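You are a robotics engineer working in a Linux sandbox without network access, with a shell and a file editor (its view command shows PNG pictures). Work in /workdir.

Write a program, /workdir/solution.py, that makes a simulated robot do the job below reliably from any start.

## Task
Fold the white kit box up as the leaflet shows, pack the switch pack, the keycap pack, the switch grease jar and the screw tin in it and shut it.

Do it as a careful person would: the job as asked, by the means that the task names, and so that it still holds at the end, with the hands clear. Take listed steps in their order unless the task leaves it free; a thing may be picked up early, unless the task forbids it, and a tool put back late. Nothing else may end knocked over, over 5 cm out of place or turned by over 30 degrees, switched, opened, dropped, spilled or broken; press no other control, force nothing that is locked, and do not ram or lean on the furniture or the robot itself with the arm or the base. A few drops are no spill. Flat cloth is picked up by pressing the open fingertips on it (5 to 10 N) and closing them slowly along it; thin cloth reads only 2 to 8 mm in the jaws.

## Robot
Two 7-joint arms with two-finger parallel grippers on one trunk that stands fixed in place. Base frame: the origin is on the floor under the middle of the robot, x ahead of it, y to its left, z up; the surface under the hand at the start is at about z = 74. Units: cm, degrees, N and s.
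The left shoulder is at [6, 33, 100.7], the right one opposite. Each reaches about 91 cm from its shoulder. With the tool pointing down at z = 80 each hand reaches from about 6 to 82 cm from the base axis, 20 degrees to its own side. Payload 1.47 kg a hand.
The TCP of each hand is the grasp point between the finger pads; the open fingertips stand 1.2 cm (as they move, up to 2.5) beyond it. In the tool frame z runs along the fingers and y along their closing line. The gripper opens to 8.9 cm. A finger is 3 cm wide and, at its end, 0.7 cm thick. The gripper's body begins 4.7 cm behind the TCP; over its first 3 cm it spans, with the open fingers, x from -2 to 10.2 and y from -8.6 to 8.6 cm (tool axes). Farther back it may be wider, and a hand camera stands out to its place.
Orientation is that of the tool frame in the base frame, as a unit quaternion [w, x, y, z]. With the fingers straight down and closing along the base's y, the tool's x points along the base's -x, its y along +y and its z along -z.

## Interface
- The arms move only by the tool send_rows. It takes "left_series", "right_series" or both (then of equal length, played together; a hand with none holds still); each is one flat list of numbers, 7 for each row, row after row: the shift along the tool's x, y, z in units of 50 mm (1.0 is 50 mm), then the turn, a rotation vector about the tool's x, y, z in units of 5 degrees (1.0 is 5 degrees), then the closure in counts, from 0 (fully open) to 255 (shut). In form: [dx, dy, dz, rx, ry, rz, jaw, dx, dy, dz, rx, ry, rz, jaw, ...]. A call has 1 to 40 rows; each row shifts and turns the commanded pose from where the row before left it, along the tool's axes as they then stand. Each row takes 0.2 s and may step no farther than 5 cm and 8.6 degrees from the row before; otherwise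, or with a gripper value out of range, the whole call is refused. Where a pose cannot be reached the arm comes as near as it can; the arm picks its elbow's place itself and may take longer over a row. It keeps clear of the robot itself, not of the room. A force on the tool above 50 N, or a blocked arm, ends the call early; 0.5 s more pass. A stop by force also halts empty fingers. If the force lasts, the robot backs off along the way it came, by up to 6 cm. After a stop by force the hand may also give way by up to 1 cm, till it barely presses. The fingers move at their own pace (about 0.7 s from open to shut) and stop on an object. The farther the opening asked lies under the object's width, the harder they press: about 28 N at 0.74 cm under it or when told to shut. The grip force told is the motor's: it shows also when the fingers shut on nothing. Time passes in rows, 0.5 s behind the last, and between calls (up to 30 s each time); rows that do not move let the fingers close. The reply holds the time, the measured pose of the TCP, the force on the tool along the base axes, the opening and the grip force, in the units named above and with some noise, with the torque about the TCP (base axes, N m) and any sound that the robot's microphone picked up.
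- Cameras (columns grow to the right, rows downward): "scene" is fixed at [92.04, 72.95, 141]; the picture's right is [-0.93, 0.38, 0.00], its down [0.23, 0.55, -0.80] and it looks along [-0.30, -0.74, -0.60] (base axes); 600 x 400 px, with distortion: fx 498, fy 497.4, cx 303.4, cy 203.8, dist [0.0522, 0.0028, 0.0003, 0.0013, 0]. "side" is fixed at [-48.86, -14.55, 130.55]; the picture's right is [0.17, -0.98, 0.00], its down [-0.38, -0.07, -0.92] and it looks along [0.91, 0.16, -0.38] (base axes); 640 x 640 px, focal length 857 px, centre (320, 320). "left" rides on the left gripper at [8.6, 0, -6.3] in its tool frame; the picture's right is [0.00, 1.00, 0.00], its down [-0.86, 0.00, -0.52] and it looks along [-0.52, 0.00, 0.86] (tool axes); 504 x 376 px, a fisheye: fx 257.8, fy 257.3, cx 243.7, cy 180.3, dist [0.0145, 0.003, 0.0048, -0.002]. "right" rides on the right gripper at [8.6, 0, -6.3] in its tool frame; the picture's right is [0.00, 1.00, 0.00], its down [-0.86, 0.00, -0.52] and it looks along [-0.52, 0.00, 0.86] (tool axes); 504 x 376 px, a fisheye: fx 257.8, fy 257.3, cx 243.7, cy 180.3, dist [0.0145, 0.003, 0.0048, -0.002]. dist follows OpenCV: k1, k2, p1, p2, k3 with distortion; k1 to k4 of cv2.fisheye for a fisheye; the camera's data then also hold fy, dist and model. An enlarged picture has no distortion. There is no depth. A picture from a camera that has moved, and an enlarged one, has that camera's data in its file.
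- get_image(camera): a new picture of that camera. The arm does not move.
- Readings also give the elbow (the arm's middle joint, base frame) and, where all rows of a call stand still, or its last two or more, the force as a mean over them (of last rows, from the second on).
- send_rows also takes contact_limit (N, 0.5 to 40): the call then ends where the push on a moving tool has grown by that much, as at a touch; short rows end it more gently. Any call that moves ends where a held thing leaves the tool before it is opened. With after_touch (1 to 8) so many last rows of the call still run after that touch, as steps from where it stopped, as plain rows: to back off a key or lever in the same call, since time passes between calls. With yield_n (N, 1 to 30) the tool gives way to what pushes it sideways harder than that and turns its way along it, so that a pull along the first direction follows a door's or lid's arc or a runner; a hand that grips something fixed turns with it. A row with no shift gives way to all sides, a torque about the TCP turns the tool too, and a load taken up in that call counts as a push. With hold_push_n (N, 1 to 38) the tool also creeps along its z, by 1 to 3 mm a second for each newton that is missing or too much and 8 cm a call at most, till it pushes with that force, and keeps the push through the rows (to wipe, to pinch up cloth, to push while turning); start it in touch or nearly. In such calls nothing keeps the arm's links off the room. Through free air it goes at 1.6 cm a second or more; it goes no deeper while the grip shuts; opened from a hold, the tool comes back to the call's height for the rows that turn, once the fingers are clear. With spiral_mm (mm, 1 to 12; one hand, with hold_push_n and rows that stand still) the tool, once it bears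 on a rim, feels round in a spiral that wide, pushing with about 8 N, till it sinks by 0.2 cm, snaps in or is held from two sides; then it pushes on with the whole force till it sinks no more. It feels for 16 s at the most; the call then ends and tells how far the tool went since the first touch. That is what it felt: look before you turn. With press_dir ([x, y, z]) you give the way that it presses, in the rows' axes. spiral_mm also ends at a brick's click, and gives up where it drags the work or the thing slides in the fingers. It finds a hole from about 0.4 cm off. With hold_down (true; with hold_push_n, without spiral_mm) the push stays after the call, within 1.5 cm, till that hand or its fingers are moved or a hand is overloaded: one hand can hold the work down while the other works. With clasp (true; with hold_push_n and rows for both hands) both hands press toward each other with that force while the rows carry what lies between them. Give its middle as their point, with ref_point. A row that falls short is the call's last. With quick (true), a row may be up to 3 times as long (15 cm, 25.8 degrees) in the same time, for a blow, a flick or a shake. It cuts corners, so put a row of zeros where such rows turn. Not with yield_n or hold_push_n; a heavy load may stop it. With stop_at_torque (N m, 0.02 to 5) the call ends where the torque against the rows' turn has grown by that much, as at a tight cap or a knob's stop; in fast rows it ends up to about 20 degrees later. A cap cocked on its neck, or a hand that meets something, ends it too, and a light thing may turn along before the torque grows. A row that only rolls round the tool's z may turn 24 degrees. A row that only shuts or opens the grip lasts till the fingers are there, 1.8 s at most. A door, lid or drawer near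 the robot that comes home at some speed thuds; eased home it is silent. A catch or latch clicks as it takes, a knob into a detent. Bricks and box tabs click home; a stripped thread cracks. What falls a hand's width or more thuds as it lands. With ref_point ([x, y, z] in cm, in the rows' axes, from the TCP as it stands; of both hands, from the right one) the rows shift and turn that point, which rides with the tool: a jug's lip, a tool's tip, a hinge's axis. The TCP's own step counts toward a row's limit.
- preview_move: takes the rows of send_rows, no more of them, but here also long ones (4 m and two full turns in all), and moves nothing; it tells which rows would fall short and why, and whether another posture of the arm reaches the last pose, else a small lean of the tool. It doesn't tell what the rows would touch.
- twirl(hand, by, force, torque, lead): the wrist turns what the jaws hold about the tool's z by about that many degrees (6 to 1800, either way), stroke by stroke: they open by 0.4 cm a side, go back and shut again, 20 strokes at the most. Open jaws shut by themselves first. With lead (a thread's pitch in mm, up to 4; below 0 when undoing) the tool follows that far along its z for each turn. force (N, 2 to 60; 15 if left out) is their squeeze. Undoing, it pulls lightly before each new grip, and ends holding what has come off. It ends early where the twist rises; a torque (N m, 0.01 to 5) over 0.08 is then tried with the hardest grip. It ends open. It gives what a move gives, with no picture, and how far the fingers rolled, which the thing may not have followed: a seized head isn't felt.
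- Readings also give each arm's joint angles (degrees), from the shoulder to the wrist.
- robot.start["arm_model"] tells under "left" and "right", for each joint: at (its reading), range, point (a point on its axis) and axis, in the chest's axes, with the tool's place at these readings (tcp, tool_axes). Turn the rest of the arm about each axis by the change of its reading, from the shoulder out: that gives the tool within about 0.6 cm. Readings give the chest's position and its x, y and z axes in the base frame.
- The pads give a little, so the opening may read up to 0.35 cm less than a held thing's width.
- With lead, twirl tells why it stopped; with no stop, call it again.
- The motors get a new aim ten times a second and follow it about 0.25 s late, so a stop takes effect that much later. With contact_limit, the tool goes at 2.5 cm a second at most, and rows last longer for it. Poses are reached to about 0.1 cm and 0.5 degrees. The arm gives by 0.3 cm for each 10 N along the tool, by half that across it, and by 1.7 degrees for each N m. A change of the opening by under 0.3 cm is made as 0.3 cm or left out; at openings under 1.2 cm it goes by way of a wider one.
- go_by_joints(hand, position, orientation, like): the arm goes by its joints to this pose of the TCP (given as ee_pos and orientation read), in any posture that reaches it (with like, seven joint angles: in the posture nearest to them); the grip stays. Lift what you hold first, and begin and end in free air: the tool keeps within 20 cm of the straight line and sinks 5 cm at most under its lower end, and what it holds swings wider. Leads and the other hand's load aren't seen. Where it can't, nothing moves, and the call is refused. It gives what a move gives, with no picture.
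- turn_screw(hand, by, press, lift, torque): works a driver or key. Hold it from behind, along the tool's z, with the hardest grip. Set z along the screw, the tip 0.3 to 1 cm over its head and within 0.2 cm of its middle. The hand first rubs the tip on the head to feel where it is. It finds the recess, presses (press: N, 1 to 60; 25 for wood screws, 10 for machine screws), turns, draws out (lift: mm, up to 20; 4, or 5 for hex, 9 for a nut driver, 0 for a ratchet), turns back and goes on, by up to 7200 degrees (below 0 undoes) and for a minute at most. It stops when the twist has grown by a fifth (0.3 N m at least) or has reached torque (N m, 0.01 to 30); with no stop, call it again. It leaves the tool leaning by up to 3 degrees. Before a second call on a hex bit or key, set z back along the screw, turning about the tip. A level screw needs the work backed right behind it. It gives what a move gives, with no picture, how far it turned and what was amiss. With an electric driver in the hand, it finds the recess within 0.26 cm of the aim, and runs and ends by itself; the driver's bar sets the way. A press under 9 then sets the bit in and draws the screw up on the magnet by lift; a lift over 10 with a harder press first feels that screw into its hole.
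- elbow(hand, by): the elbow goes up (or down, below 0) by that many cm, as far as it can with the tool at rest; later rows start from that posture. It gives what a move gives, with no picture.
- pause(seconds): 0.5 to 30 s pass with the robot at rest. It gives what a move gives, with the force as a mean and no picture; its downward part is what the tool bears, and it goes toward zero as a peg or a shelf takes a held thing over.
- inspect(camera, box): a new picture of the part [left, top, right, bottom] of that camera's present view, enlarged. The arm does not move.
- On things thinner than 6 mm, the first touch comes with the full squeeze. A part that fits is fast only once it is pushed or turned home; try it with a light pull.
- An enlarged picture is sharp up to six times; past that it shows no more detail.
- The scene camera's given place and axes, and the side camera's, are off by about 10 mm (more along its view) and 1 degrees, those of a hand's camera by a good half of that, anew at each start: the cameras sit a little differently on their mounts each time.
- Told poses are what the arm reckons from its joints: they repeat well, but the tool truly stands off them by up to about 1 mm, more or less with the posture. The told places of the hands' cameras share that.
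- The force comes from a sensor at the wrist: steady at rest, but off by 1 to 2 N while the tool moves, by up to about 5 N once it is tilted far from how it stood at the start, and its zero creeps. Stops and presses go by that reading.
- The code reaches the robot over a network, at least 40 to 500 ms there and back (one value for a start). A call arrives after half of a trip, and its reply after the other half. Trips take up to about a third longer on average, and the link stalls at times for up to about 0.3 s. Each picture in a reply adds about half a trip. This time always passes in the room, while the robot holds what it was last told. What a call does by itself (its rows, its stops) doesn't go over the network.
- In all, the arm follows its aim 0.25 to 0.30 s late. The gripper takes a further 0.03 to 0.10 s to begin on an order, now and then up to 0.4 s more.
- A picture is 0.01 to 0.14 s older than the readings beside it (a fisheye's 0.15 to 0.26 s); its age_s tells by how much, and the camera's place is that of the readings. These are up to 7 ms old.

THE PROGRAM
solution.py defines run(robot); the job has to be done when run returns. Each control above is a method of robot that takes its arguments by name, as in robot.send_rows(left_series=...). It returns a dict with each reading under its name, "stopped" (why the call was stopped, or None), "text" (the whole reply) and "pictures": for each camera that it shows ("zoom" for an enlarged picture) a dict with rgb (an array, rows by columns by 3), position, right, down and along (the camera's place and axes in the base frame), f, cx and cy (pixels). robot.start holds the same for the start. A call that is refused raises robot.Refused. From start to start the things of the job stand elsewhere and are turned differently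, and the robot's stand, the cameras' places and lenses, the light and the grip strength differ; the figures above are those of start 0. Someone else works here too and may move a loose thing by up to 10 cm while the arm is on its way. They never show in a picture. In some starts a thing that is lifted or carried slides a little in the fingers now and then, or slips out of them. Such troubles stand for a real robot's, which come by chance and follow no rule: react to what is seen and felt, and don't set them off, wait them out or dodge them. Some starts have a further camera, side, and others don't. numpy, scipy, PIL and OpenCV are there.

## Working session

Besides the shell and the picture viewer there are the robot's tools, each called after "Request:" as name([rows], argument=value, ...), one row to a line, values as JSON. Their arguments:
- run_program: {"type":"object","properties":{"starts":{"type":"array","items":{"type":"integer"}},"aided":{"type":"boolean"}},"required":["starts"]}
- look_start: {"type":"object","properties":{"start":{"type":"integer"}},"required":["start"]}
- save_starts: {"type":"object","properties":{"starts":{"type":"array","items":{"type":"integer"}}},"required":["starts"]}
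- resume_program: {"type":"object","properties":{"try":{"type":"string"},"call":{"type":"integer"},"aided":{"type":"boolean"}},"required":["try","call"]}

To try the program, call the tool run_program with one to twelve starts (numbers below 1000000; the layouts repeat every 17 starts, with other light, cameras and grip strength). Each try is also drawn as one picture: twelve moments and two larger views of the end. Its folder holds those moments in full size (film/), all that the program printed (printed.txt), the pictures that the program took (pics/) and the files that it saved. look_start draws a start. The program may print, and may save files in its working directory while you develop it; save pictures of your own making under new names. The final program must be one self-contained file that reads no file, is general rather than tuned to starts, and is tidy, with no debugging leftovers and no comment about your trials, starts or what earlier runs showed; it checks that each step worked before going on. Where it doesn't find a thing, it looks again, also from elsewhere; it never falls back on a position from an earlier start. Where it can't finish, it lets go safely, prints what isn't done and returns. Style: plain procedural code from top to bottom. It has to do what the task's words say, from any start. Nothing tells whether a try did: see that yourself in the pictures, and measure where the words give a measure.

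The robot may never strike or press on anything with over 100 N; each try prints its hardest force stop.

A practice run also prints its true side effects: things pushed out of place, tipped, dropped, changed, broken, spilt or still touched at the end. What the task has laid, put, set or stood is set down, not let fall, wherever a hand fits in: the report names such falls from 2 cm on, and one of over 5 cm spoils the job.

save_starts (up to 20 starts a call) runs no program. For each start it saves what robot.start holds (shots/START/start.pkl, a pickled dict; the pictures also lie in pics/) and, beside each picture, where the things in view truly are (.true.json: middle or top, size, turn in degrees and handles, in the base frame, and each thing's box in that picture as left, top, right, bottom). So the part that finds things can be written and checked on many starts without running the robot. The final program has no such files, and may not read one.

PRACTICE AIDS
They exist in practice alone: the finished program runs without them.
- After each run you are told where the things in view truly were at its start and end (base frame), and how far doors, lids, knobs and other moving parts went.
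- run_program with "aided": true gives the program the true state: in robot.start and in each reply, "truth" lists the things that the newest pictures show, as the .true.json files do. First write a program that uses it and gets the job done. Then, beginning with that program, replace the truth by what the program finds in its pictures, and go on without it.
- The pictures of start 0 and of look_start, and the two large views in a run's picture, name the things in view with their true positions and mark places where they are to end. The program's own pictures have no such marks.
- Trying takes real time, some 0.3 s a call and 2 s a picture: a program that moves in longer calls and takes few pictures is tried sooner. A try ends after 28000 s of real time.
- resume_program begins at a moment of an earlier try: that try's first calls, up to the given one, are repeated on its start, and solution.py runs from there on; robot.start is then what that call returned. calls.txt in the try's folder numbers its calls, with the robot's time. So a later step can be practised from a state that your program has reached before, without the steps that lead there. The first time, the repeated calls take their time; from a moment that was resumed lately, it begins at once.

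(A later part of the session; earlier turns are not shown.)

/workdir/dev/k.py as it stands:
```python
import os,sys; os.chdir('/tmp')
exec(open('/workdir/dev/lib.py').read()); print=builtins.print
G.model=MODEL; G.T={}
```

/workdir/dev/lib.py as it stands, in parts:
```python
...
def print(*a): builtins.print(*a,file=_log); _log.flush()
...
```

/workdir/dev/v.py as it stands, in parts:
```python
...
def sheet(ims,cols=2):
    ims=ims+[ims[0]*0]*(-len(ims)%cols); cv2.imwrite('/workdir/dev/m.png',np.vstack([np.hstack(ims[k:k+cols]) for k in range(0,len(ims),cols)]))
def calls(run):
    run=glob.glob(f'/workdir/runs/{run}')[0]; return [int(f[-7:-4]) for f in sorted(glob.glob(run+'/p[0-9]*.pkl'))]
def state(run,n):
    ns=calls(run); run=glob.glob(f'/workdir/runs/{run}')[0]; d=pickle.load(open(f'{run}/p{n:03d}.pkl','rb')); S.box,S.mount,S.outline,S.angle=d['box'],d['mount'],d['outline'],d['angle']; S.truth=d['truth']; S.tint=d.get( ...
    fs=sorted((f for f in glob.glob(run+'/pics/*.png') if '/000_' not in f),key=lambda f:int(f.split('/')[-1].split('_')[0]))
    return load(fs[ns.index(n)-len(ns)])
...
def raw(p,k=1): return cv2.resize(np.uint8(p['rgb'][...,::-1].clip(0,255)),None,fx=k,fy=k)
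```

```bash
cd /workdir; ls dev; cat dev/build.sh dev/sum.sh dev/lg.sh dev/resume.sh; cat dev/ed.py; cat dev/v.py; ls /tmp/*.py; ls runs | tail -30
```

```text
build.sh
cams.json
ed.py
fitc.py
geom.py
k.py
lay.py
lg.sh
lib.py
m.png
mk.sh
mkstate.py
mont.py
o2.py
o3.py
o4.py
ortho.py
resume.sh
scenes0.png
scenes1.png
sum.sh
summ.py
tab.py
tables.json
trace.py
v.py
#!/bin/bash
# usage: build.sh [extra.py]  -> solution.py with tracing
cd /workdir; cat src/[0-9]_*.py $1 dev/trace.py > solution.py; python3 -c "import ast;ast.parse(open('solution.py').read())"; python3 -m pyflakes solution.py 2>/dev/null | head
#!/bin/bash
cd /workdir; for r in runs/$1*; do python3 - $r <<'P'
import re,sys
r=sys.argv[1]; L=open(r+'/log.txt').read(); out=[]
ab=lambda n:''.join(w[0] for w in n.split())
for l in L.splitlines():
    l=l.strip(); g=lambda k:(re.search(r'\b'+k+r'[=~](-?\d+)',l) or [0,'?'])[1]
    if m:=re.match(r'\} (crease|fold_ear|raise_lid) \w+ (.*?) (\d).*-> (?:np.)?(True|False)',l):
        k={'right wing':'rlw','left wing':'llw','flap':'lf'}.get(m[2],ab(m[2])); out.append(f"{k}{g(k)}"+('' if m[4]=='True' else '!F'))
    elif m:=re.match(r'\} (prise|roll_front_wall|lock_front_wall|is_shut|set_down).*-> (?:np.)?(True|False)',l):
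        if m[2]=='False': out.append(m[1][:5]+'!F')
        elif m[1][:4] in('roll','lock'): out.append(f"{m[1][:4]}({g('fw')},{g('wt')},{g('iw')})")
        elif m[1]=='is_shut': out.append(f"shut({g('bw')},{g('l')},{g('lf')})")
    elif l.startswith('} take'): out.append('t')
    elif l.startswith('} pack'): out.append('P')
    elif l.startswith('} hold'): out.append('h')
    elif l.startswith('>>') and 'click' not in l: out.append('['+re.sub(r'\(the readings.*','',l[3:])[:90]+']')
    elif 'Stuck' in l or 'Error' in l: out.append(l[-80:])
print(r[5:],' '.join(out),'|',open(r+'/printed.txt').read().strip()[:300])
P
done
#!/bin/bash
# lg.sh run from to
awk -v a="$2" -v b="$3" '/^=== STEP/{k=$3} k>=a && k<=b' /workdir/runs/$1/log.txt | grep -v "search_box\|^{ \|^  { \|\^\^\|~~" | cut -c1-${4:-170}
#!/bin/bash
# usage: resume.sh extra.py rundir:step[:code] ...
cd /workdir; python3 - "$@" <<'P'
import sys,base64,pickle
out={}
for a in sys.argv[2:]:
    run,step,*code=a.split(':',2); b=open(f'runs/{run}/state{step}.pkl','rb').read(); n=pickle.loads(b)['calls']
    t=[float(l.split()[1]) for l in open(f'runs/{run}/calls.txt') if l.split()[0]==str(n)][0]
    out[t]=(base64.b64encode(b),code[0] if code else None); print('resume',run,'call',n,'t',t)
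open('/tmp/extra.py','w').write(open(sys.argv[1]).read()+f'\nSTATES={out!r}\n')
P
dev/build.sh /tmp/extra.py
def sub(f,a,b,n=1):
    f='/workdir/src/'+[x for x in __import__('os').listdir('/workdir/src') if x.startswith(str(f))][0]
    s=open(f).read(); assert s.count(a)>=1,(f,a); open(f,'w').write(s.replace(a,b) if n==0 else s.replace(a,b,n))
def swap(f,a,b,new):
    f='/workdir/src/'+[x for x in __import__('os').listdir('/workdir/src') if x.startswith(str(f))][0]
    s=open(f).read(); i=s.index(a); j=s.index(b,i+1) if b else len(s); open(f,'w').write(s[:i]+new+s[j:])
import sys,json,glob,pickle,time; sys.path.insert(0,'/workdir/dev')
for f in sorted(glob.glob('/workdir/src/[0-9]_*.py')): exec(open(f).read())
np.set_printoptions(precision=2,suppress=True,linewidth=200)
def develop(p,h,first=None): return dict(p,hand=h,rgb=np.float32(p['rgb']*(200/tint(first or p))))
def load(f):
    import os
    p=json.load(open(f[:-4]+'.json')); p['rgb']=cv2.imread(f)[...,::-1].copy(); h=f.split('_')[-1][:-4]; g=f'{os.path.dirname(f)}/000_{h}.png'
    if getattr(S,'tint',None): return dict(p,hand=h,rgb=np.float32(p['rgb']*(200/S.tint[h])))
    return develop(p,h,dict(rgb=cv2.imread(g)[...,::-1].copy()))
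def reset():
    S.mount={'left':np.zeros(6),'right':np.zeros(6)}; S.outline=blank_outline(); S.box=np.zeros(3)
def draw(p):
    im=cv2.resize(np.uint8(p['rgb'][...,::-1].clip(0,255)),None,fx=1.5,fy=1.5)
    rays,pts,ns=sightings(p,.4); m=misses(p,rays,pts,ns)
    def px(d):
        r=np.hypot(d[:,0],d[:,1]); a=np.arctan2(r,d[:,2]); s=a*np.polyval([*p['dist'][::-1],1],a*a)/r
        return (np.c_[p['cx']+p['f']*d[:,0]*s,p['cy']+p['fy']*d[:,1]*s]+.5)*1.5
    o=np.vstack(list(S.outline.values())); pos,ax=eye(p)
    for q in px((placed(o[:,:3],S.box)-pos)@ax): cv2.circle(im,tuple(int(x) for x in q),1,(255,0,0),-1)
    for q,e in zip(px(rays),m): cv2.circle(im,tuple(int(x) for x in q),2,(0,255,0) if abs(e)<.15 else (0,0,255),-1)
    return im
def sheet(ims,cols=2):
    ims=ims+[ims[0]*0]*(-len(ims)%cols); cv2.imwrite('/workdir/dev/m.png',np.vstack([np.hstack(ims[k:k+cols]) for k in range(0,len(ims),cols)]))
def calls(run):
    run=glob.glob(f'/workdir/runs/{run}')[0]; return [int(f[-7:-4]) for f in sorted(glob.glob(run+'/p[0-9]*.pkl'))]
def state(run,n):
    ns=calls(run); run=glob.glob(f'/workdir/runs/{run}')[0]; d=pickle.load(open(f'{run}/p{n:03d}.pkl','rb')); S.box,S.mount,S.outline,S.angle=d['box'],d['mount'],d['outline'],d['angle']; S.truth=d['truth']; S.tint=d.get('tint')
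    fs=sorted((f for f in glob.glob(run+'/pics/*.png') if '/000_' not in f),key=lambda f:int(f.split('/')[-1].split('_')[0]))
    return load(fs[ns.index(n)-len(ns)])
def label(im,t): cv2.putText(im,str(t),(5,20),0,.7,(0,0,255),2); return im
def raw(p,k=1): return cv2.resize(np.uint8(p['rgb'][...,::-1].clip(0,255)),None,fx=k,fy=k)
/tmp/a.py
/tmp/a2.py
/tmp/b.py
/tmp/c.py
/tmp/d.py
/tmp/d2.py
/tmp/e.py
/tmp/ed1.py
/tmp/ed2.py
/tmp/extra.py
/tmp/f.py
/tmp/g.py
/tmp/h.py
/tmp/k.py
/tmp/keep_solution.py
/tmp/mv.py
/tmp/o.py
/tmp/p.py
/tmp/r.py
/tmp/t.py
/tmp/t2.py
/tmp/wp.py
/tmp/x.py
/tmp/x2.py
064_start6
065_start1
065_start13
065_start4
065_start6
066_start1
066_start13
066_start4
066_start8
067_start17
067_start21
067_start23
067_start24
067_start26
067_start27
067_start28
067_start29
067_start30
067_start32
067_start33
067_start49
068_start13
069_start19
069_start34
069_start39
069_start41
069_start43
069_start46
069_start50
069_start66
```

```bash
cd /workdir; cat dev/trace.py; cat /tmp/d.py /tmp/k.py; dev/sum.sh 069; ls runs/069_start43 | head -30
```

```text
# ---- dev tracing
import time as _time, traceback as _tb, json as _json, pickle as _pickle
_log=open('log.txt','w'); _T={}; _D=[0]; _t0=_time.time(); _N=dict(calls=0,pics=0)
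np.set_printoptions(precision=2,suppress=True,linewidth=200)
def say(*a): print('  '*_D[0]+' '.join(str(x) for x in a),file=_log); _log.flush()
def _short(n): return ''.join(w[0] for w in n[14:].split())
def _angles(): return ' '.join(f"{_short(n)}{'=' if t.get('seen',0)>=_N['calls']-1 else '~'}{t['now']:.0f}" for n,t in sorted(_T.items()) if 'now' in t and abs(t['now'])>.5)
def _boxerr():
    b=_T.get('white kit box')
    if not b: return ''
    d=local([*b['centre'][:2],74],S.box); return f"err({d[0]:.2f},{d[1]:.2f},{(b['yaw']-S.box[2]+180)%360-180:.1f})"
def _strip():
    g=lambda n,k: np.round(local(np.ravel(_T['white kit box'+n][k])[:3],S.box)[1:],1).tolist()
    try: return f" | box{g('','centre')} t{_T['white kit box']['tilt']} wt{g(' wall top','pivot')} iw{g(' inner wall','pivot')} h{g(' inner wall','handles')}"
    except KeyError: return ''
class _Robot:
    def __init__(s,r): s.r=r; s.start=r.start; s.Refused=r.Refused; s.note(r.start)
    def note(s,r):
        for t in r.get('truth') or []: _T[t['name']]=dict(t,seen=_N['calls'])
    def __getattr__(s,n):
        def f(**k):
            r=getattr(s.r,n)(**k); s.note(r); _N['calls']+=1
            if n=='get_image':
                _N['pics']+=1; _pickle.dump(dict(box=S.box,mount=S.mount,truth=dict(_T),outline=getattr(S,'outline',None),angle=getattr(S,'angle',None),tint=S.tint),open(f"p{_N['calls']:03d}.pkl",'wb'))
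            ex=[l for l in r['text'].split('\n') if l and not l.startswith(('time_s','left_','right_','chest','left joints','right joints','stops so far')) and 'as much as was asked' not in l and 'hardest press of' not in l] if n!='get_image' else []
            if ex: say('>>',_N['calls'],[e[:260] for e in ex])
            if n=='send_rows' and _V:
                h='left' if 'left_series' in k else 'right'; S.reply=r
                say('.',_N['calls'],h[0],len(k[h+'_series'])//7,'tip',tip(h),'F',force(h),'w',opening(h),_angles() if _V==2 else np.round(r[h+'_joint angles']).astype(int).tolist() if _V==3 else _angles()+_strip() if _V==4 else '')
            return r
        return f
_V=0
def _trace(name,verbose=None):
    f=globals()[name]
    def g(*a,**k):
        global _V
        v=_V
        if verbose is not None: _V=verbose
        tag=name+' '+' '.join(str(x) for x in a if isinstance(x,(str,int)))
        if verbose is not None: say('{',tag,'call',_N['calls'],'t',S.reply['time_s'])
        _D[0]+=1
        try: r=f(*a,**k)
        finally: _D[0]-=1; _V=v
        if name=='fit_box': say('fit',_N['calls'],r.round().astype(int).tolist(),S.box,_boxerr())
        elif name=='fold_angle': say('angle',_N['calls'],r,'|',_angles())
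        elif name=='bear_down': say('bear',a[0],'tip',tip(a[0]),'F',force(a[0]),'q',S.reply[a[0]+'_joint angles'])
        else: say('}',tag,'->',r if isinstance(r,(bool,np.bool_,str,np.ndarray)) else '','call',_N['calls'],'t',S.reply['time_s'],_angles() if verbose is not None else '')
        return r
    globals()[name]=g
for _n in ('fit_box','fold_angle','bear_down','work_place','search_box'): _trace(_n)
for _n,_v in TRACE.items(): _trace(_n,_v)
def run(robot):
    import base64
    r=_Robot(robot); first=0
    try:
        if robot.start['time_s']>0:
            STATE,code=STATES[min(STATES,key=lambda t:abs(t-robot.start['time_s']))]
            d=_pickle.loads(base64.b64decode(STATE))
            if code: STEPS[d['step']:]=code.split('|')
            first=d.pop('step'); _T.update(d.pop('truth')); vars(S).update(d); S.robot,S.reply=r,robot.start; _N['calls']=S.__dict__.pop('calls')
        else: wake(r)
        for k,name in list(enumerate(STEPS))[first:]:
            if k>first:
                S.reply=r.pause(seconds=.5)
                _pickle.dump(dict({a:b for a,b in vars(S).items() if a not in('robot','reply')},step=k,truth=_T,calls=_N['calls']),open(f'state{k}.pkl','wb'))
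            say('=== STEP',k,name,'call',_N['calls'],'t',S.reply['time_s'])
            exec(name+'()' if name.isidentifier() else name,globals())
    except Exception: say(_tb.format_exc()[-700:])
    say('END',_N,'t',S.reply['time_s'],'real',round(_time.time()-_t0),_angles())

_sp=spot_thing
def spot_thing(p,n):
    f=_sp(p,n); t=_T.get(n,{})
    f is not None and say('spot',_N['calls'],n,None if f is None else f,'' if f is None or not t else f"e {f[:2]-t['centre'][:2]} yaw {(f[2]-t['yaw']+90)%180-90:.0f}",t.get('centre'),t.get('tilt'))
    return f
_cg=choose_grip
def choose_grip(*a):
    g=_cg(*a); say('grip',g); return g
STEPS=['set_out','fold_right_side','fold_left_side','fold_front','press_left_ear','fold_wings_and_flap','fold_back_wall','pack_things','shut_lid']
TRACE=dict(hold=0,crease=0,prise=2,overbend=2,fold_ear=2,roll_front_wall=2,lock_front_wall=2,raise_lid=2,bring_box=0,calibrate_left=0,discover_box=0,swing_lid_shut=2,unfold_arm=0,take=1,stow=1,set_down=1,pack=0,free_spot=0,is_shut=0)

_sp=spot_thing
def spot_thing(p,n):
    f=_sp(p,n); t=_T.get(n,{})
    say('spot',_N['calls'],n,None if f is None else f,'' if f is None or not t else f"e {f[:2]-t['centre'][:2]} yaw {(f[2]-t['yaw']+90)%180-90:.0f}",t.get('centre'),t.get('tilt')); return f
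_cg=choose_grip
def choose_grip(*a):
    g=_cg(*a); say('grip',g); return g
STEPS=['set_out','calibrate_left','pack_things']
TRACE=dict(hold=0,crease=0,prise=2,overbend=2,fold_ear=2,roll_front_wall=2,lock_front_wall=2,raise_lid=2,bring_box=0,calibrate_left=0,discover_box=0,swing_lid_shut=2,unfold_arm=0,take=1,stow=1,set_down=1,pack=0,free_spot=0,is_shut=0)
069_start19 h rs81 rfe69 rbe68 h ls82 lfe68 lbe67 h roll(89,96,63) lock(90,81,100) h lbe88 h rlw84 h llw92 h prise!F lf34!F h lf77 h rbe90 bw33 t P t t P t t t t P t t P h [585 ['stopped in row 18 (right hand): the held thing left the tool; the commanded pose is ] shut(87,92,88) | 
069_start34 h rs82 rfe67 rbe68 h ls81 lfe67 lbe70 h [191 ['stopped in row 5 (left hand): the held thing left the tool; the commanded pose is no] roll(89,96,63) lock(90,82,99) h lbe91 h rlw85 h prise!F llw?!F h llw93!F h llw93 h lf75 h rbe91 bw32 t t P t P t t P t [545 ['stopped in row 7 (left hand): the held thing left the tool; the commanded pose is no] t P h is_sh!F raise Stuck("the lid did not stay shut") <run_path>.Stuck: the lid did not stay shut | 
069_start39 [20 ['stopped in row 1 (right hand): the force on the tool passed its limit at 55 N ] raise Stuck(f"the {hand} hand ran into something") <run_path>.Stuck: the right hand ran into something | 
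069_start41 h rs81 rfe68 rbe67 h ls82 lfe68 lbe66 h roll(89,97,61) lock(90,81,99) h lbe89 h rlw84 h llw91 h lf76 h rbe91 bw31 t P t t P t P t t P h shut(87,92,88) | 
069_start43 h rs82 rfe67 rbe66 h ls81 lfe70 lbe67 h roll(89,97,62) lock(90,82,99) h lbe91 h rlw86 h llw90 h lf74 h rbe90 bw32 t t t [418 ['stopped in row 10 (left hand): the held thing left the tool; the commanded pose is n] t t P t t t t t t t raise Stuck(f"the {name} could not be packed") <run_path>.Stuck: the keycap pack could not be packed | 
069_start46 h rs81 rfe67 rbe68 h ls81 lfe67 lbe67 h roll(89,97,62) lock(90,81,99) h lbe88 h rlw85 h llw90 h lf75 h h h rbe99 bw34 t t P t P t t t P t P h shut(87,92,87) | At the right back ear: something lies in the fingers' way.
At the right back ear: something lies in the fingers' way.
069_start50 h rs81 rfe69 rbe68 h ls81 lfe68 lbe68 h [178 ["left hand out of reach, approached as far as the arm can: row 15 (row 15: the arm wo] [180 ["left hand out of reach, approached as far as the arm can: row 1 (row 1: the arm can'] [181 ["left hand out of reach, approached as far as the arm can: row 10 (row 10: the arm ca] roll(89,96,63) lock(90,81,100) h lbe91 h rlw85 h llw90 h lf74 h rbe91 bw33 t P t t t P t t P t P h shut(87,92,88) | 
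069_start66 h rs82 rfe69 rbe69 h ls82 lfe68 lbe70 h roll(89,96,63) lock(90,82,98) h lbe92 h rlw87 h llw90 h lf78 h rbe92 bw33 t P t t P t t P t t P h shut(87,91,88) | 
calls.txt
film
film.png
log.txt
p003.pkl
p009.pkl
p012.pkl
p015.pkl
p018.pkl
p021.pkl
p031.pkl
p034.pkl
p048.pkl
p051.pkl
p059.pkl
p062.pkl
p070.pkl
p077.pkl
p090.pkl
p095.pkl
p099.pkl
p106.pkl
p110.pkl
p112.pkl
p114.pkl
p120.pkl
p123.pkl
p137.pkl
p141.pkl
p149.pkl
```

```bash
cd /workdir; dev/lg.sh 069_start46 6 6 200 | head -80; echo; dev/lg.sh 069_start34 8 8 200 | tail -50
```

```text
=== STEP 6 fold_back_wall call 322 t 619.7
  fit 328 [[21, 0], [37, 32]] [  41.02   -7.35 -129.37] err(-0.17,-0.04,0.4)
  bear left tip [-4.63  0.07  0.56] F [ 1.63  2.11 24.9 ] q [31.1, 25.4, 9.7, 122.2, 20.5, 27.0, 71.3]
  fit 334 [[21, 0]] [  40.99   -7.39 -129.73] err(-0.22,-0.04,0.7)
} hold left 28 ->  call 334 t 639.0 fw=90 iw=97 lbe=88 lfe=90 llw~90 ls=89 lf~75 rbe=68 rfe=90 rlw~85 rs=89 wt=82
  . 335 r 10 tip [ 7.1  10.52  9.4 ] F [-0.18  1.01  0.  ] w 0.0 fw=90 iw=97 lbe=88 lfe=90 llw~90 ls=89 lf~75 rbe=68 rfe=90 rlw=85 rs~89 wt=82
  . 336 r 1 tip [ 7.19 10.5   9.41] F [-0.12  0.94  0.1 ] w 0.0 fw=90 iw=97 lbe=88 lfe=90 llw~90 ls=89 lf~75 rbe=68 rfe=90 rlw=85 rs~89 wt=82
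  . 337 r 1 tip [ 7.2  10.5   9.42] F [-0.12  0.94  0.1 ] w 0.0 fw=90 iw=97 lbe=88 lfe=90 llw~90 ls=89 lf~75 rbe=68 rfe=90 rlw=85 rs~89 wt=82
  spot 338 screw tin [ 64.26 -10.04  39.81] e [  6.26 -20.24] yaw 6 [58.0, 10.2, 74.8] 0
  fit 346 [[20, 0], [39, 34]] [  41.03   -7.32 -129.47] err(-0.14,-0.02,0.5)
  bear left tip [-4.67 -0.03  0.6 ] F [ 0.54  2.65 24.2 ] q [28.9, 25.3, 11.9, 122.9, 19.6, 26.0, 72.0]
  fit 351 [[22, 0]] [  40.98   -7.37 -129.75] err(-0.21,-0.02,0.8)
} hold left 28 ->  call 351 t 665.1 fw=90 iw=97 lbe=88 lfe=90 llw~90 ls=89 lf~75 rbe=68 rfe=90 rlw~85 rs=89 wt=82
  . 352 r 10 tip [ 7.12 10.58  9.4 ] F [0.15 0.77 0.  ] w 0.0 fw=90 iw=97 lbe=88 lfe=90 llw~90 ls=89 lf~75 rbe=68 rfe=90 rlw=85 rs~89 wt=82
  . 353 r 1 tip [ 7.13 10.58  9.41] F [0.24 0.97 0.  ] w 0.0 fw=90 iw=97 lbe=88 lfe=90 llw~90 ls=89 lf~75 rbe=68 rfe=90 rlw=85 rs~89 wt=82
  spot 354 screw tin [ 64.28 -10.    45.  ] e [  6.28 -20.2 ] yaw 11 [58.0, 10.2, 74.8] 0
  fit 363 [[18, 0], [36, 34]] [  41.02   -7.34 -129.33] err(-0.16,-0.03,0.3)
  bear left tip [-4.49  0.02  0.57] F [ 1.54  3.33 24.4 ] q [27.3, 25.7, 13.5, 122.4, 18.1, 26.5, 73.1]
  fit 368 [[20, 0]] [  40.99   -7.38 -129.89] err(-0.22,-0.03,0.9)
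} hold left 28 ->  call 368 t 691.0 fw=90 iw=97 lbe=88 lfe=90 llw~90 ls=89 lf~75 rbe=68 rfe=90 rlw~85 rs=89 wt=82
  . 369 r 10 tip [ 7.13 10.47  9.36] F [0.03 1.06 0.1 ] w 0.0 fw=90 iw=97 lbe=88 lfe=90 llw~90 ls=89 lf~75 rbe=68 rfe=90 rlw=85 rs~89 wt=82
  . 370 r 1 tip [ 7.14 10.48  9.36] F [0.1  0.99 0.1 ] w 0.0 fw=90 iw=97 lbe=88 lfe=90 llw~90 ls=89 lf~75 rbe=68 rfe=90 rlw=85 rs~89 wt=82
  . 372 r 3 tip [ 7.24 10.58  3.57] F [-0.13  0.79  0.2 ] w 0.0 fw=90 iw=97 lbe=88 lfe=90 llw~90 ls=89 lf~75 rbe=68 rfe~90 rlw=85 rs~89 wt=82
  . 373 r 5 tip [ 7.24 10.58  1.28] F [-0.04  1.    0.  ] w 0.0 fw=90 iw=97 lbe=88 lfe=90 llw~90 ls=89 lf~75 rbe=68 rfe~90 rlw=85 rs~89 wt=82
  . 374 r 22 tip [7.89 3.01 1.39] F [-1.53  1.72 -0.3 ] w 0.0 fw=90 iw=97 lbe=88 lfe=90 llw~90 ls=89 lf~75 rbe=172 rfe=90 rlw~85 rs=89 wt=82
  . 375 r 4 tip [8.18 3.01 1.67] F [-15.89  -1.12  -2.5 ] w 0.0 fw=89 iw=97 lbe=88 lfe=90 llw~90 ls=89 lf~75 rbe=172 rfe=90 rlw~85 rs=88 wt=82
  . 376 r 18 tip [8.11 2.87 1.36] F [-2.54  0.89 -0.3 ] w 0.0 fw=90 iw=97 lbe=88 lfe=90 llw~90 ls=89 lf~75 rbe=172 rfe=90 rlw~85 rs=89 wt=82
  . 377 r 14 tip [5.96 9.52 1.3 ] F [-0.04  1.    0.2 ] w 0.0 fw=90 iw=97 lbe=88 lfe=90 llw~90 ls=89 lf~75 rbe=99 rfe~90 rlw=85 rs~89 wt=82
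  . 378 r 2 tip [6.01 9.55 7.33] F [0.18 1.05 0.  ] w 0.0 fw=90 iw=97 lbe=88 lfe=90 llw~90 ls=89 lf~75 rbe=99 rfe~90 rlw=85 rs=89 wt=82
  . 379 r 2 tip [ 7.75  8.62 12.27] F [-0.11  1.08  0.1 ] w 0.0 fw=90 iw=97 lbe=88 lfe=90 llw~90 ls=89 lf~75 rbe=99 rfe=90 rlw~85 rs=89 wt=82
  . 380 r 1 tip [ 7.79  8.65 12.31] F [-0.09  1.22  0.  ] w 0.0 fw=90 iw=97 lbe=88 lfe=90 llw~90 ls=89 lf~75 rbe=99 rfe=90 rlw~85 rs=89 wt=82
  angle 381 87 | fw=90 iw=97 lbe=88 lfe=90 llw~90 ls=89 lf~75 rbe=99 rfe=90 rlw~85 rs=89 wt=82
  angle 381 102 | fw=90 iw=97 lbe=88 lfe=90 llw~90 ls=89 lf~75 rbe=99 rfe=90 rlw~85 rs=89 wt=82
} fold_ear right right back ear 2 60 170 80 -> True call 381 t 715.4 fw=90 iw=97 lbe=88 lfe=90 llw~90 ls=89 lf~75 rbe=99 rfe=90 rlw~85 rs=89 wt=82
  . 382 r 1 tip [ 7.76  8.71 12.31] F [-0.12  0.94  0.  ] w 3.0 fw=90 iw=97 lbe=88 lfe=90 llw~90 ls=89 lf~75 rbe=99 rfe=90 rlw~85 rs=89 wt=82
  . 383 r 20 tip [10.17 19.55  5.81] F [-0.25  1.09  0.3 ] w 3.0 fw=90 iw=97 lbe=88 lfe=90 llw~90 ls=89 lf=75 rbe~99 rfe=90 rlw=85 rs~89 wt=82
  . 384 r 1 tip [10.17 19.57  5.94] F [-0.18  1.01  0.4 ] w 3.0 fw=90 iw=97 lbe=88 lfe=90 llw~90 ls=89 lf=75 rbe~99 rfe=90 rlw=85 rs~89 wt=82
  . 385 r 4 tip [ 9.78 17.21  1.55] F [-0.31  1.17  0.4 ] w 3.0 fw=89 iw=97 lbe=88 lfe=90 llw~90 ls=89 lf=75 rbe~99 rfe~90 rlw=85 rs~89 wt=82
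  . 386 r 1 tip [ 9.86 17.26  1.53] F [2.11 1.21 0.5 ] w 0.33 fw=89 iw=97 lbe=88 lfe=90 llw~90 ls=89 lf=75 rbe~99 rfe~90 rlw=85 rs~89 wt=82
  . 387 r 40 tip [ 9.93 12.83  9.02] F [ 2.98 -0.01 -0.4 ] w 0.33 bw=43 fw=89 iw=97 lbe=88 lfe=90 llw~90 ls=89 l=4 lf=75 rbe~99 rfe~90 rlw=85 rs~89 wt=82
  . 388 r 1 tip [ 9.9  12.84  9.04] F [ 1.64  0.05 -1.1 ] w 0.33 bw=43 fw=89 iw=97 lbe=88 lfe=90 llw~90 ls=89 l=4 lf=75 rbe~99 rfe~90 rlw=85 rs~89 wt=82
  . 389 r 1 tip [ 9.87 12.84  9.07] F [-0.03  1.14 -0.2 ] w 3.0 bw=34 fw=89 iw=97 lbe=88 lfe=90 llw~90 ls=89 l=1 lf~75 rbe=99 rfe~90 rlw=85 rs~89 wt=82
  . 390 r 2 tip [10.3  10.98 14.74] F [-0.11  1.08 -0.2 ] w 3.0 bw=34 fw=89 iw=97 lbe=88 lfe=90 llw~90 ls=89 l~1 lf~75 rbe=99 rfe=90 rlw=85 rs~89 wt=82
  . 391 r 1 tip [10.35 10.95 14.75] F [-0.04  1.    0.  ] w 0.0 bw=34 fw=89 iw=97 lbe=88 lfe=90 llw~90 ls=89 l~1 lf~75 rbe=99 rfe=90 rlw=85 rs~89 wt=82
  . 392 r 19 tip [ 2.1  26.93 18.06] F [-0.07  0.72  0.3 ] w 0.0 bw=34 fw=89 iw=97 lbe=88 lfe=90 llw~90 ls=89 l~1 lf=75 rbe=99 rfe=90 rlw~85 rs~89 wt=82
  . 393 r 1 tip [ 1.93 27.06 18.01] F [-0.17  1.15  0.  ] w 0.0 bw=34 fw=89 iw=97 lbe=88 lfe=90 llw~90 ls=89 l~1 lf=75 rbe=99 rfe=90 rlw~85 rs~89 wt=82
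  . 394 r 1 tip [ 1.95 27.04 17.97] F [0.13 1.27 0.2 ] w 0.0 bw=34 fw=89 iw=97 lbe=88 lfe=90 llw~90 ls=89 l~1 lf=75 rbe=99 rfe=90 rlw~85 rs~89 wt=82
  angle 395 34.5 | bw=34 fw=89 iw=97 lbe=88 lfe=90 llw~90 ls=89 l~1 lf=75 rbe=99 rfe=90 rlw~85 rs~89 wt=82
} raise_lid right back wall 0 -> True call 395 t 743.7 bw=34 fw=89 iw=97 lbe=88 lfe=90 llw~90 ls=89 l~1 lf=75 rbe=99 rfe=90 rlw~85 rs~89 wt=82

=== STEP 8 shut_lid call 575 t 1022.5
  fit 579 [[9, 0], [35, 15]] [  40.55   -7.16 -129.34] err(-0.23,-0.13,0.3)
  bear left tip [-6.78 -7.24  4.62] F [ 1.67 -0.31 15.9 ] q [40.5, 5.3, 3.7, 145.7, 89.1, 12.6, 102.5]
  fit 586 [[14, 0]] [  40.66   -7.02 -128.69] err(-0.05,-0.12,-0.3)
} hold left 18 ->  call 586 t 1039.1 bw=32 fw=89 iw=97 lbe=91 lfe=90 llw~93 ls=89 l~-1 lf~75 rbe~91 rfe=90 rlw=85 rs=89 wt=82
  . 587 r 1 tip [19.91 19.13 17.02] F [ 0.   0.  -0.2] w 8.88 bw=32 fw=90 iw=97 lbe=91 lfe=90 llw~93 ls=89 l~-1 lf~75 rbe~91 rfe=90 rlw=85 rs=89 wt=82
  . 588 r 14 tip [ 4.59 16.82  7.08] F [-0.02  0.5  -0.4 ] w 8.88 bw=32 fw=90 iw=97 lbe~91 lfe=90 llw~93 ls=89 l=-1 lf=75 rbe=91 rfe~90 rlw=85 rs~89 wt=82
  . 589 r 1 tip [ 4.42 16.66  7.2 ] F [ 0.03  0.28 -1.  ] w 8.88 bw=32 fw=90 iw=97 lbe~91 lfe=90 llw~93 ls=89 l=-1 lf=75 rbe=91 rfe~90 rlw=85 rs~89 wt=82
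  . 590 r 39 tip [ 4.42 -4.15 11.44] F [ 0.26  1.89 -0.1 ] w 8.88 bw~32 fw=90 iw=97 lbe~91 lfe=90 llw=93 ls=89 l=42 lf=75 rbe~91 rfe=90 rlw=85 rs~89 wt=82
  . 591 r 8 tip [ 4.43 -1.87 11.75] F [-0.04  1.    0.9 ] w 4.84 bw~32 fw=90 iw=97 lbe~91 lfe=90 llw=93 ls=89 l=43 lf=75 rbe~91 rfe=90 rlw=85 rs~89 wt=82
  . 592 r 18 tip [ 4.44 -2.66  6.63] F [-0.73 -1.63  1.6 ] w 4.12 bw~32 fw=90 iw=97 lbe~91 lfe=90 llw=93 ls~89 l=75 lf=105 rbe~91 rfe=90 rlw=87 rs=89 wt=82
  . 593 r 10 tip [ 4.4  -3.83  6.93] F [0.06 0.56 0.1 ] w 4.52 bw~32 fw=90 iw=97 lbe~91 lfe=90 llw=93 ls~89 l=79 lf=98 rbe~91 rfe=90 rlw=87 rs=89 wt=82
  . 594 r 7 tip [ 4.35 -4.1   4.98] F [1.48 1.35 5.4 ] w 4.56 bw~32 fw=90 iw=97 lbe~91 lfe=90 llw~93 ls=90 l=93 lf=87 rbe~91 rfe=90 rlw=88 rs=90 wt=82
  . 595 r 9 tip [ 4.28 -4.12 13.02] F [-0.01 -0.14 -0.4 ] w 4.52 bw~32 fw=90 iw=97 lbe~91 lfe=90 llw=93 ls=90 l=92 lf=87 rbe~91 rfe=90 rlw=88 rs~90 wt=82
} swing_lid_shut  ->  call 595 t 1067.6 bw~32 fw=90 iw=97 lbe~91 lfe=90 llw=93 ls=90 l=92 lf=87 rbe~91 rfe=90 rlw=88 rs~90 wt=82
} unfold_arm right ->  call 598 t 1072.9 bw~32 fw=90 iw=97 lbe=89 lfe=90 llw=93 ls=90 l=92 lf=88 rbe~91 rfe=90 rlw~88 rs~90 wt=82
  angle 604 10.0 | bw=87 fw=89 iw=97 lbe~89 lfe=90 llw=93 ls~90 l=92 lf=88 rbe~89 rfe=90 rlw=88 rs~90 wt=82
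  angle 604 0 | bw=87 fw=89 iw=97 lbe~89 lfe=90 llw=93 ls~90 l=92 lf=88 rbe~89 rfe=90 rlw=88 rs~90 wt=82
} is_shut  -> False call 604 t 1085.0 bw=87 fw=89 iw=97 lbe~89 lfe=90 llw=93 ls~90 l=92 lf=88 rbe~89 rfe=90 rlw=88 rs~90 wt=82
angle 607 0 | bw=87 fw=89 iw=97 lbe~89 lfe=90 llw=93 ls~90 l=92 lf=88 rbe~89 rfe=90 rlw=88 rs~90 wt=82
Traceback (most recent call last):
  File "solution.py", line 1423, in run
    exec(name+'()' if name.isidentifier() else name,globals())
  File "<string>", line 1, in <module>
  File "solution.py", line 1309, in shut_lid
    raise Stuck("the lid did not stay shut")
<run_path>.Stuck: the lid did not stay shut

END {'calls': 607, 'pics': 106} t 1088.5 real 2105 bw=87 fw=89 iw=97 lbe~89 lfe=90 llw=93 ls~90 l=92 lf=88 rbe~89 rfe=90 rlw=88 rs~90 wt=82
```

```bash
cd /workdir; cat > /tmp/t.py <<'E'
exec(open('dev/v.py').read())
p=state('069_start46',338); a=raw(p,1.5)
print(calls('069_start34')[-4:])
p=state('069_start34',604); b=raw(p,1.5)
p=state('069_start34',607); c=raw(p,1.5)
n=calls('069_start46')[-1]; p=state('069_start46',n); d=raw(p,1.5)
sheet([a,b,c,d])
E
python3 /tmp/t.py
```

```text
[579, 586, 604, 607]
```

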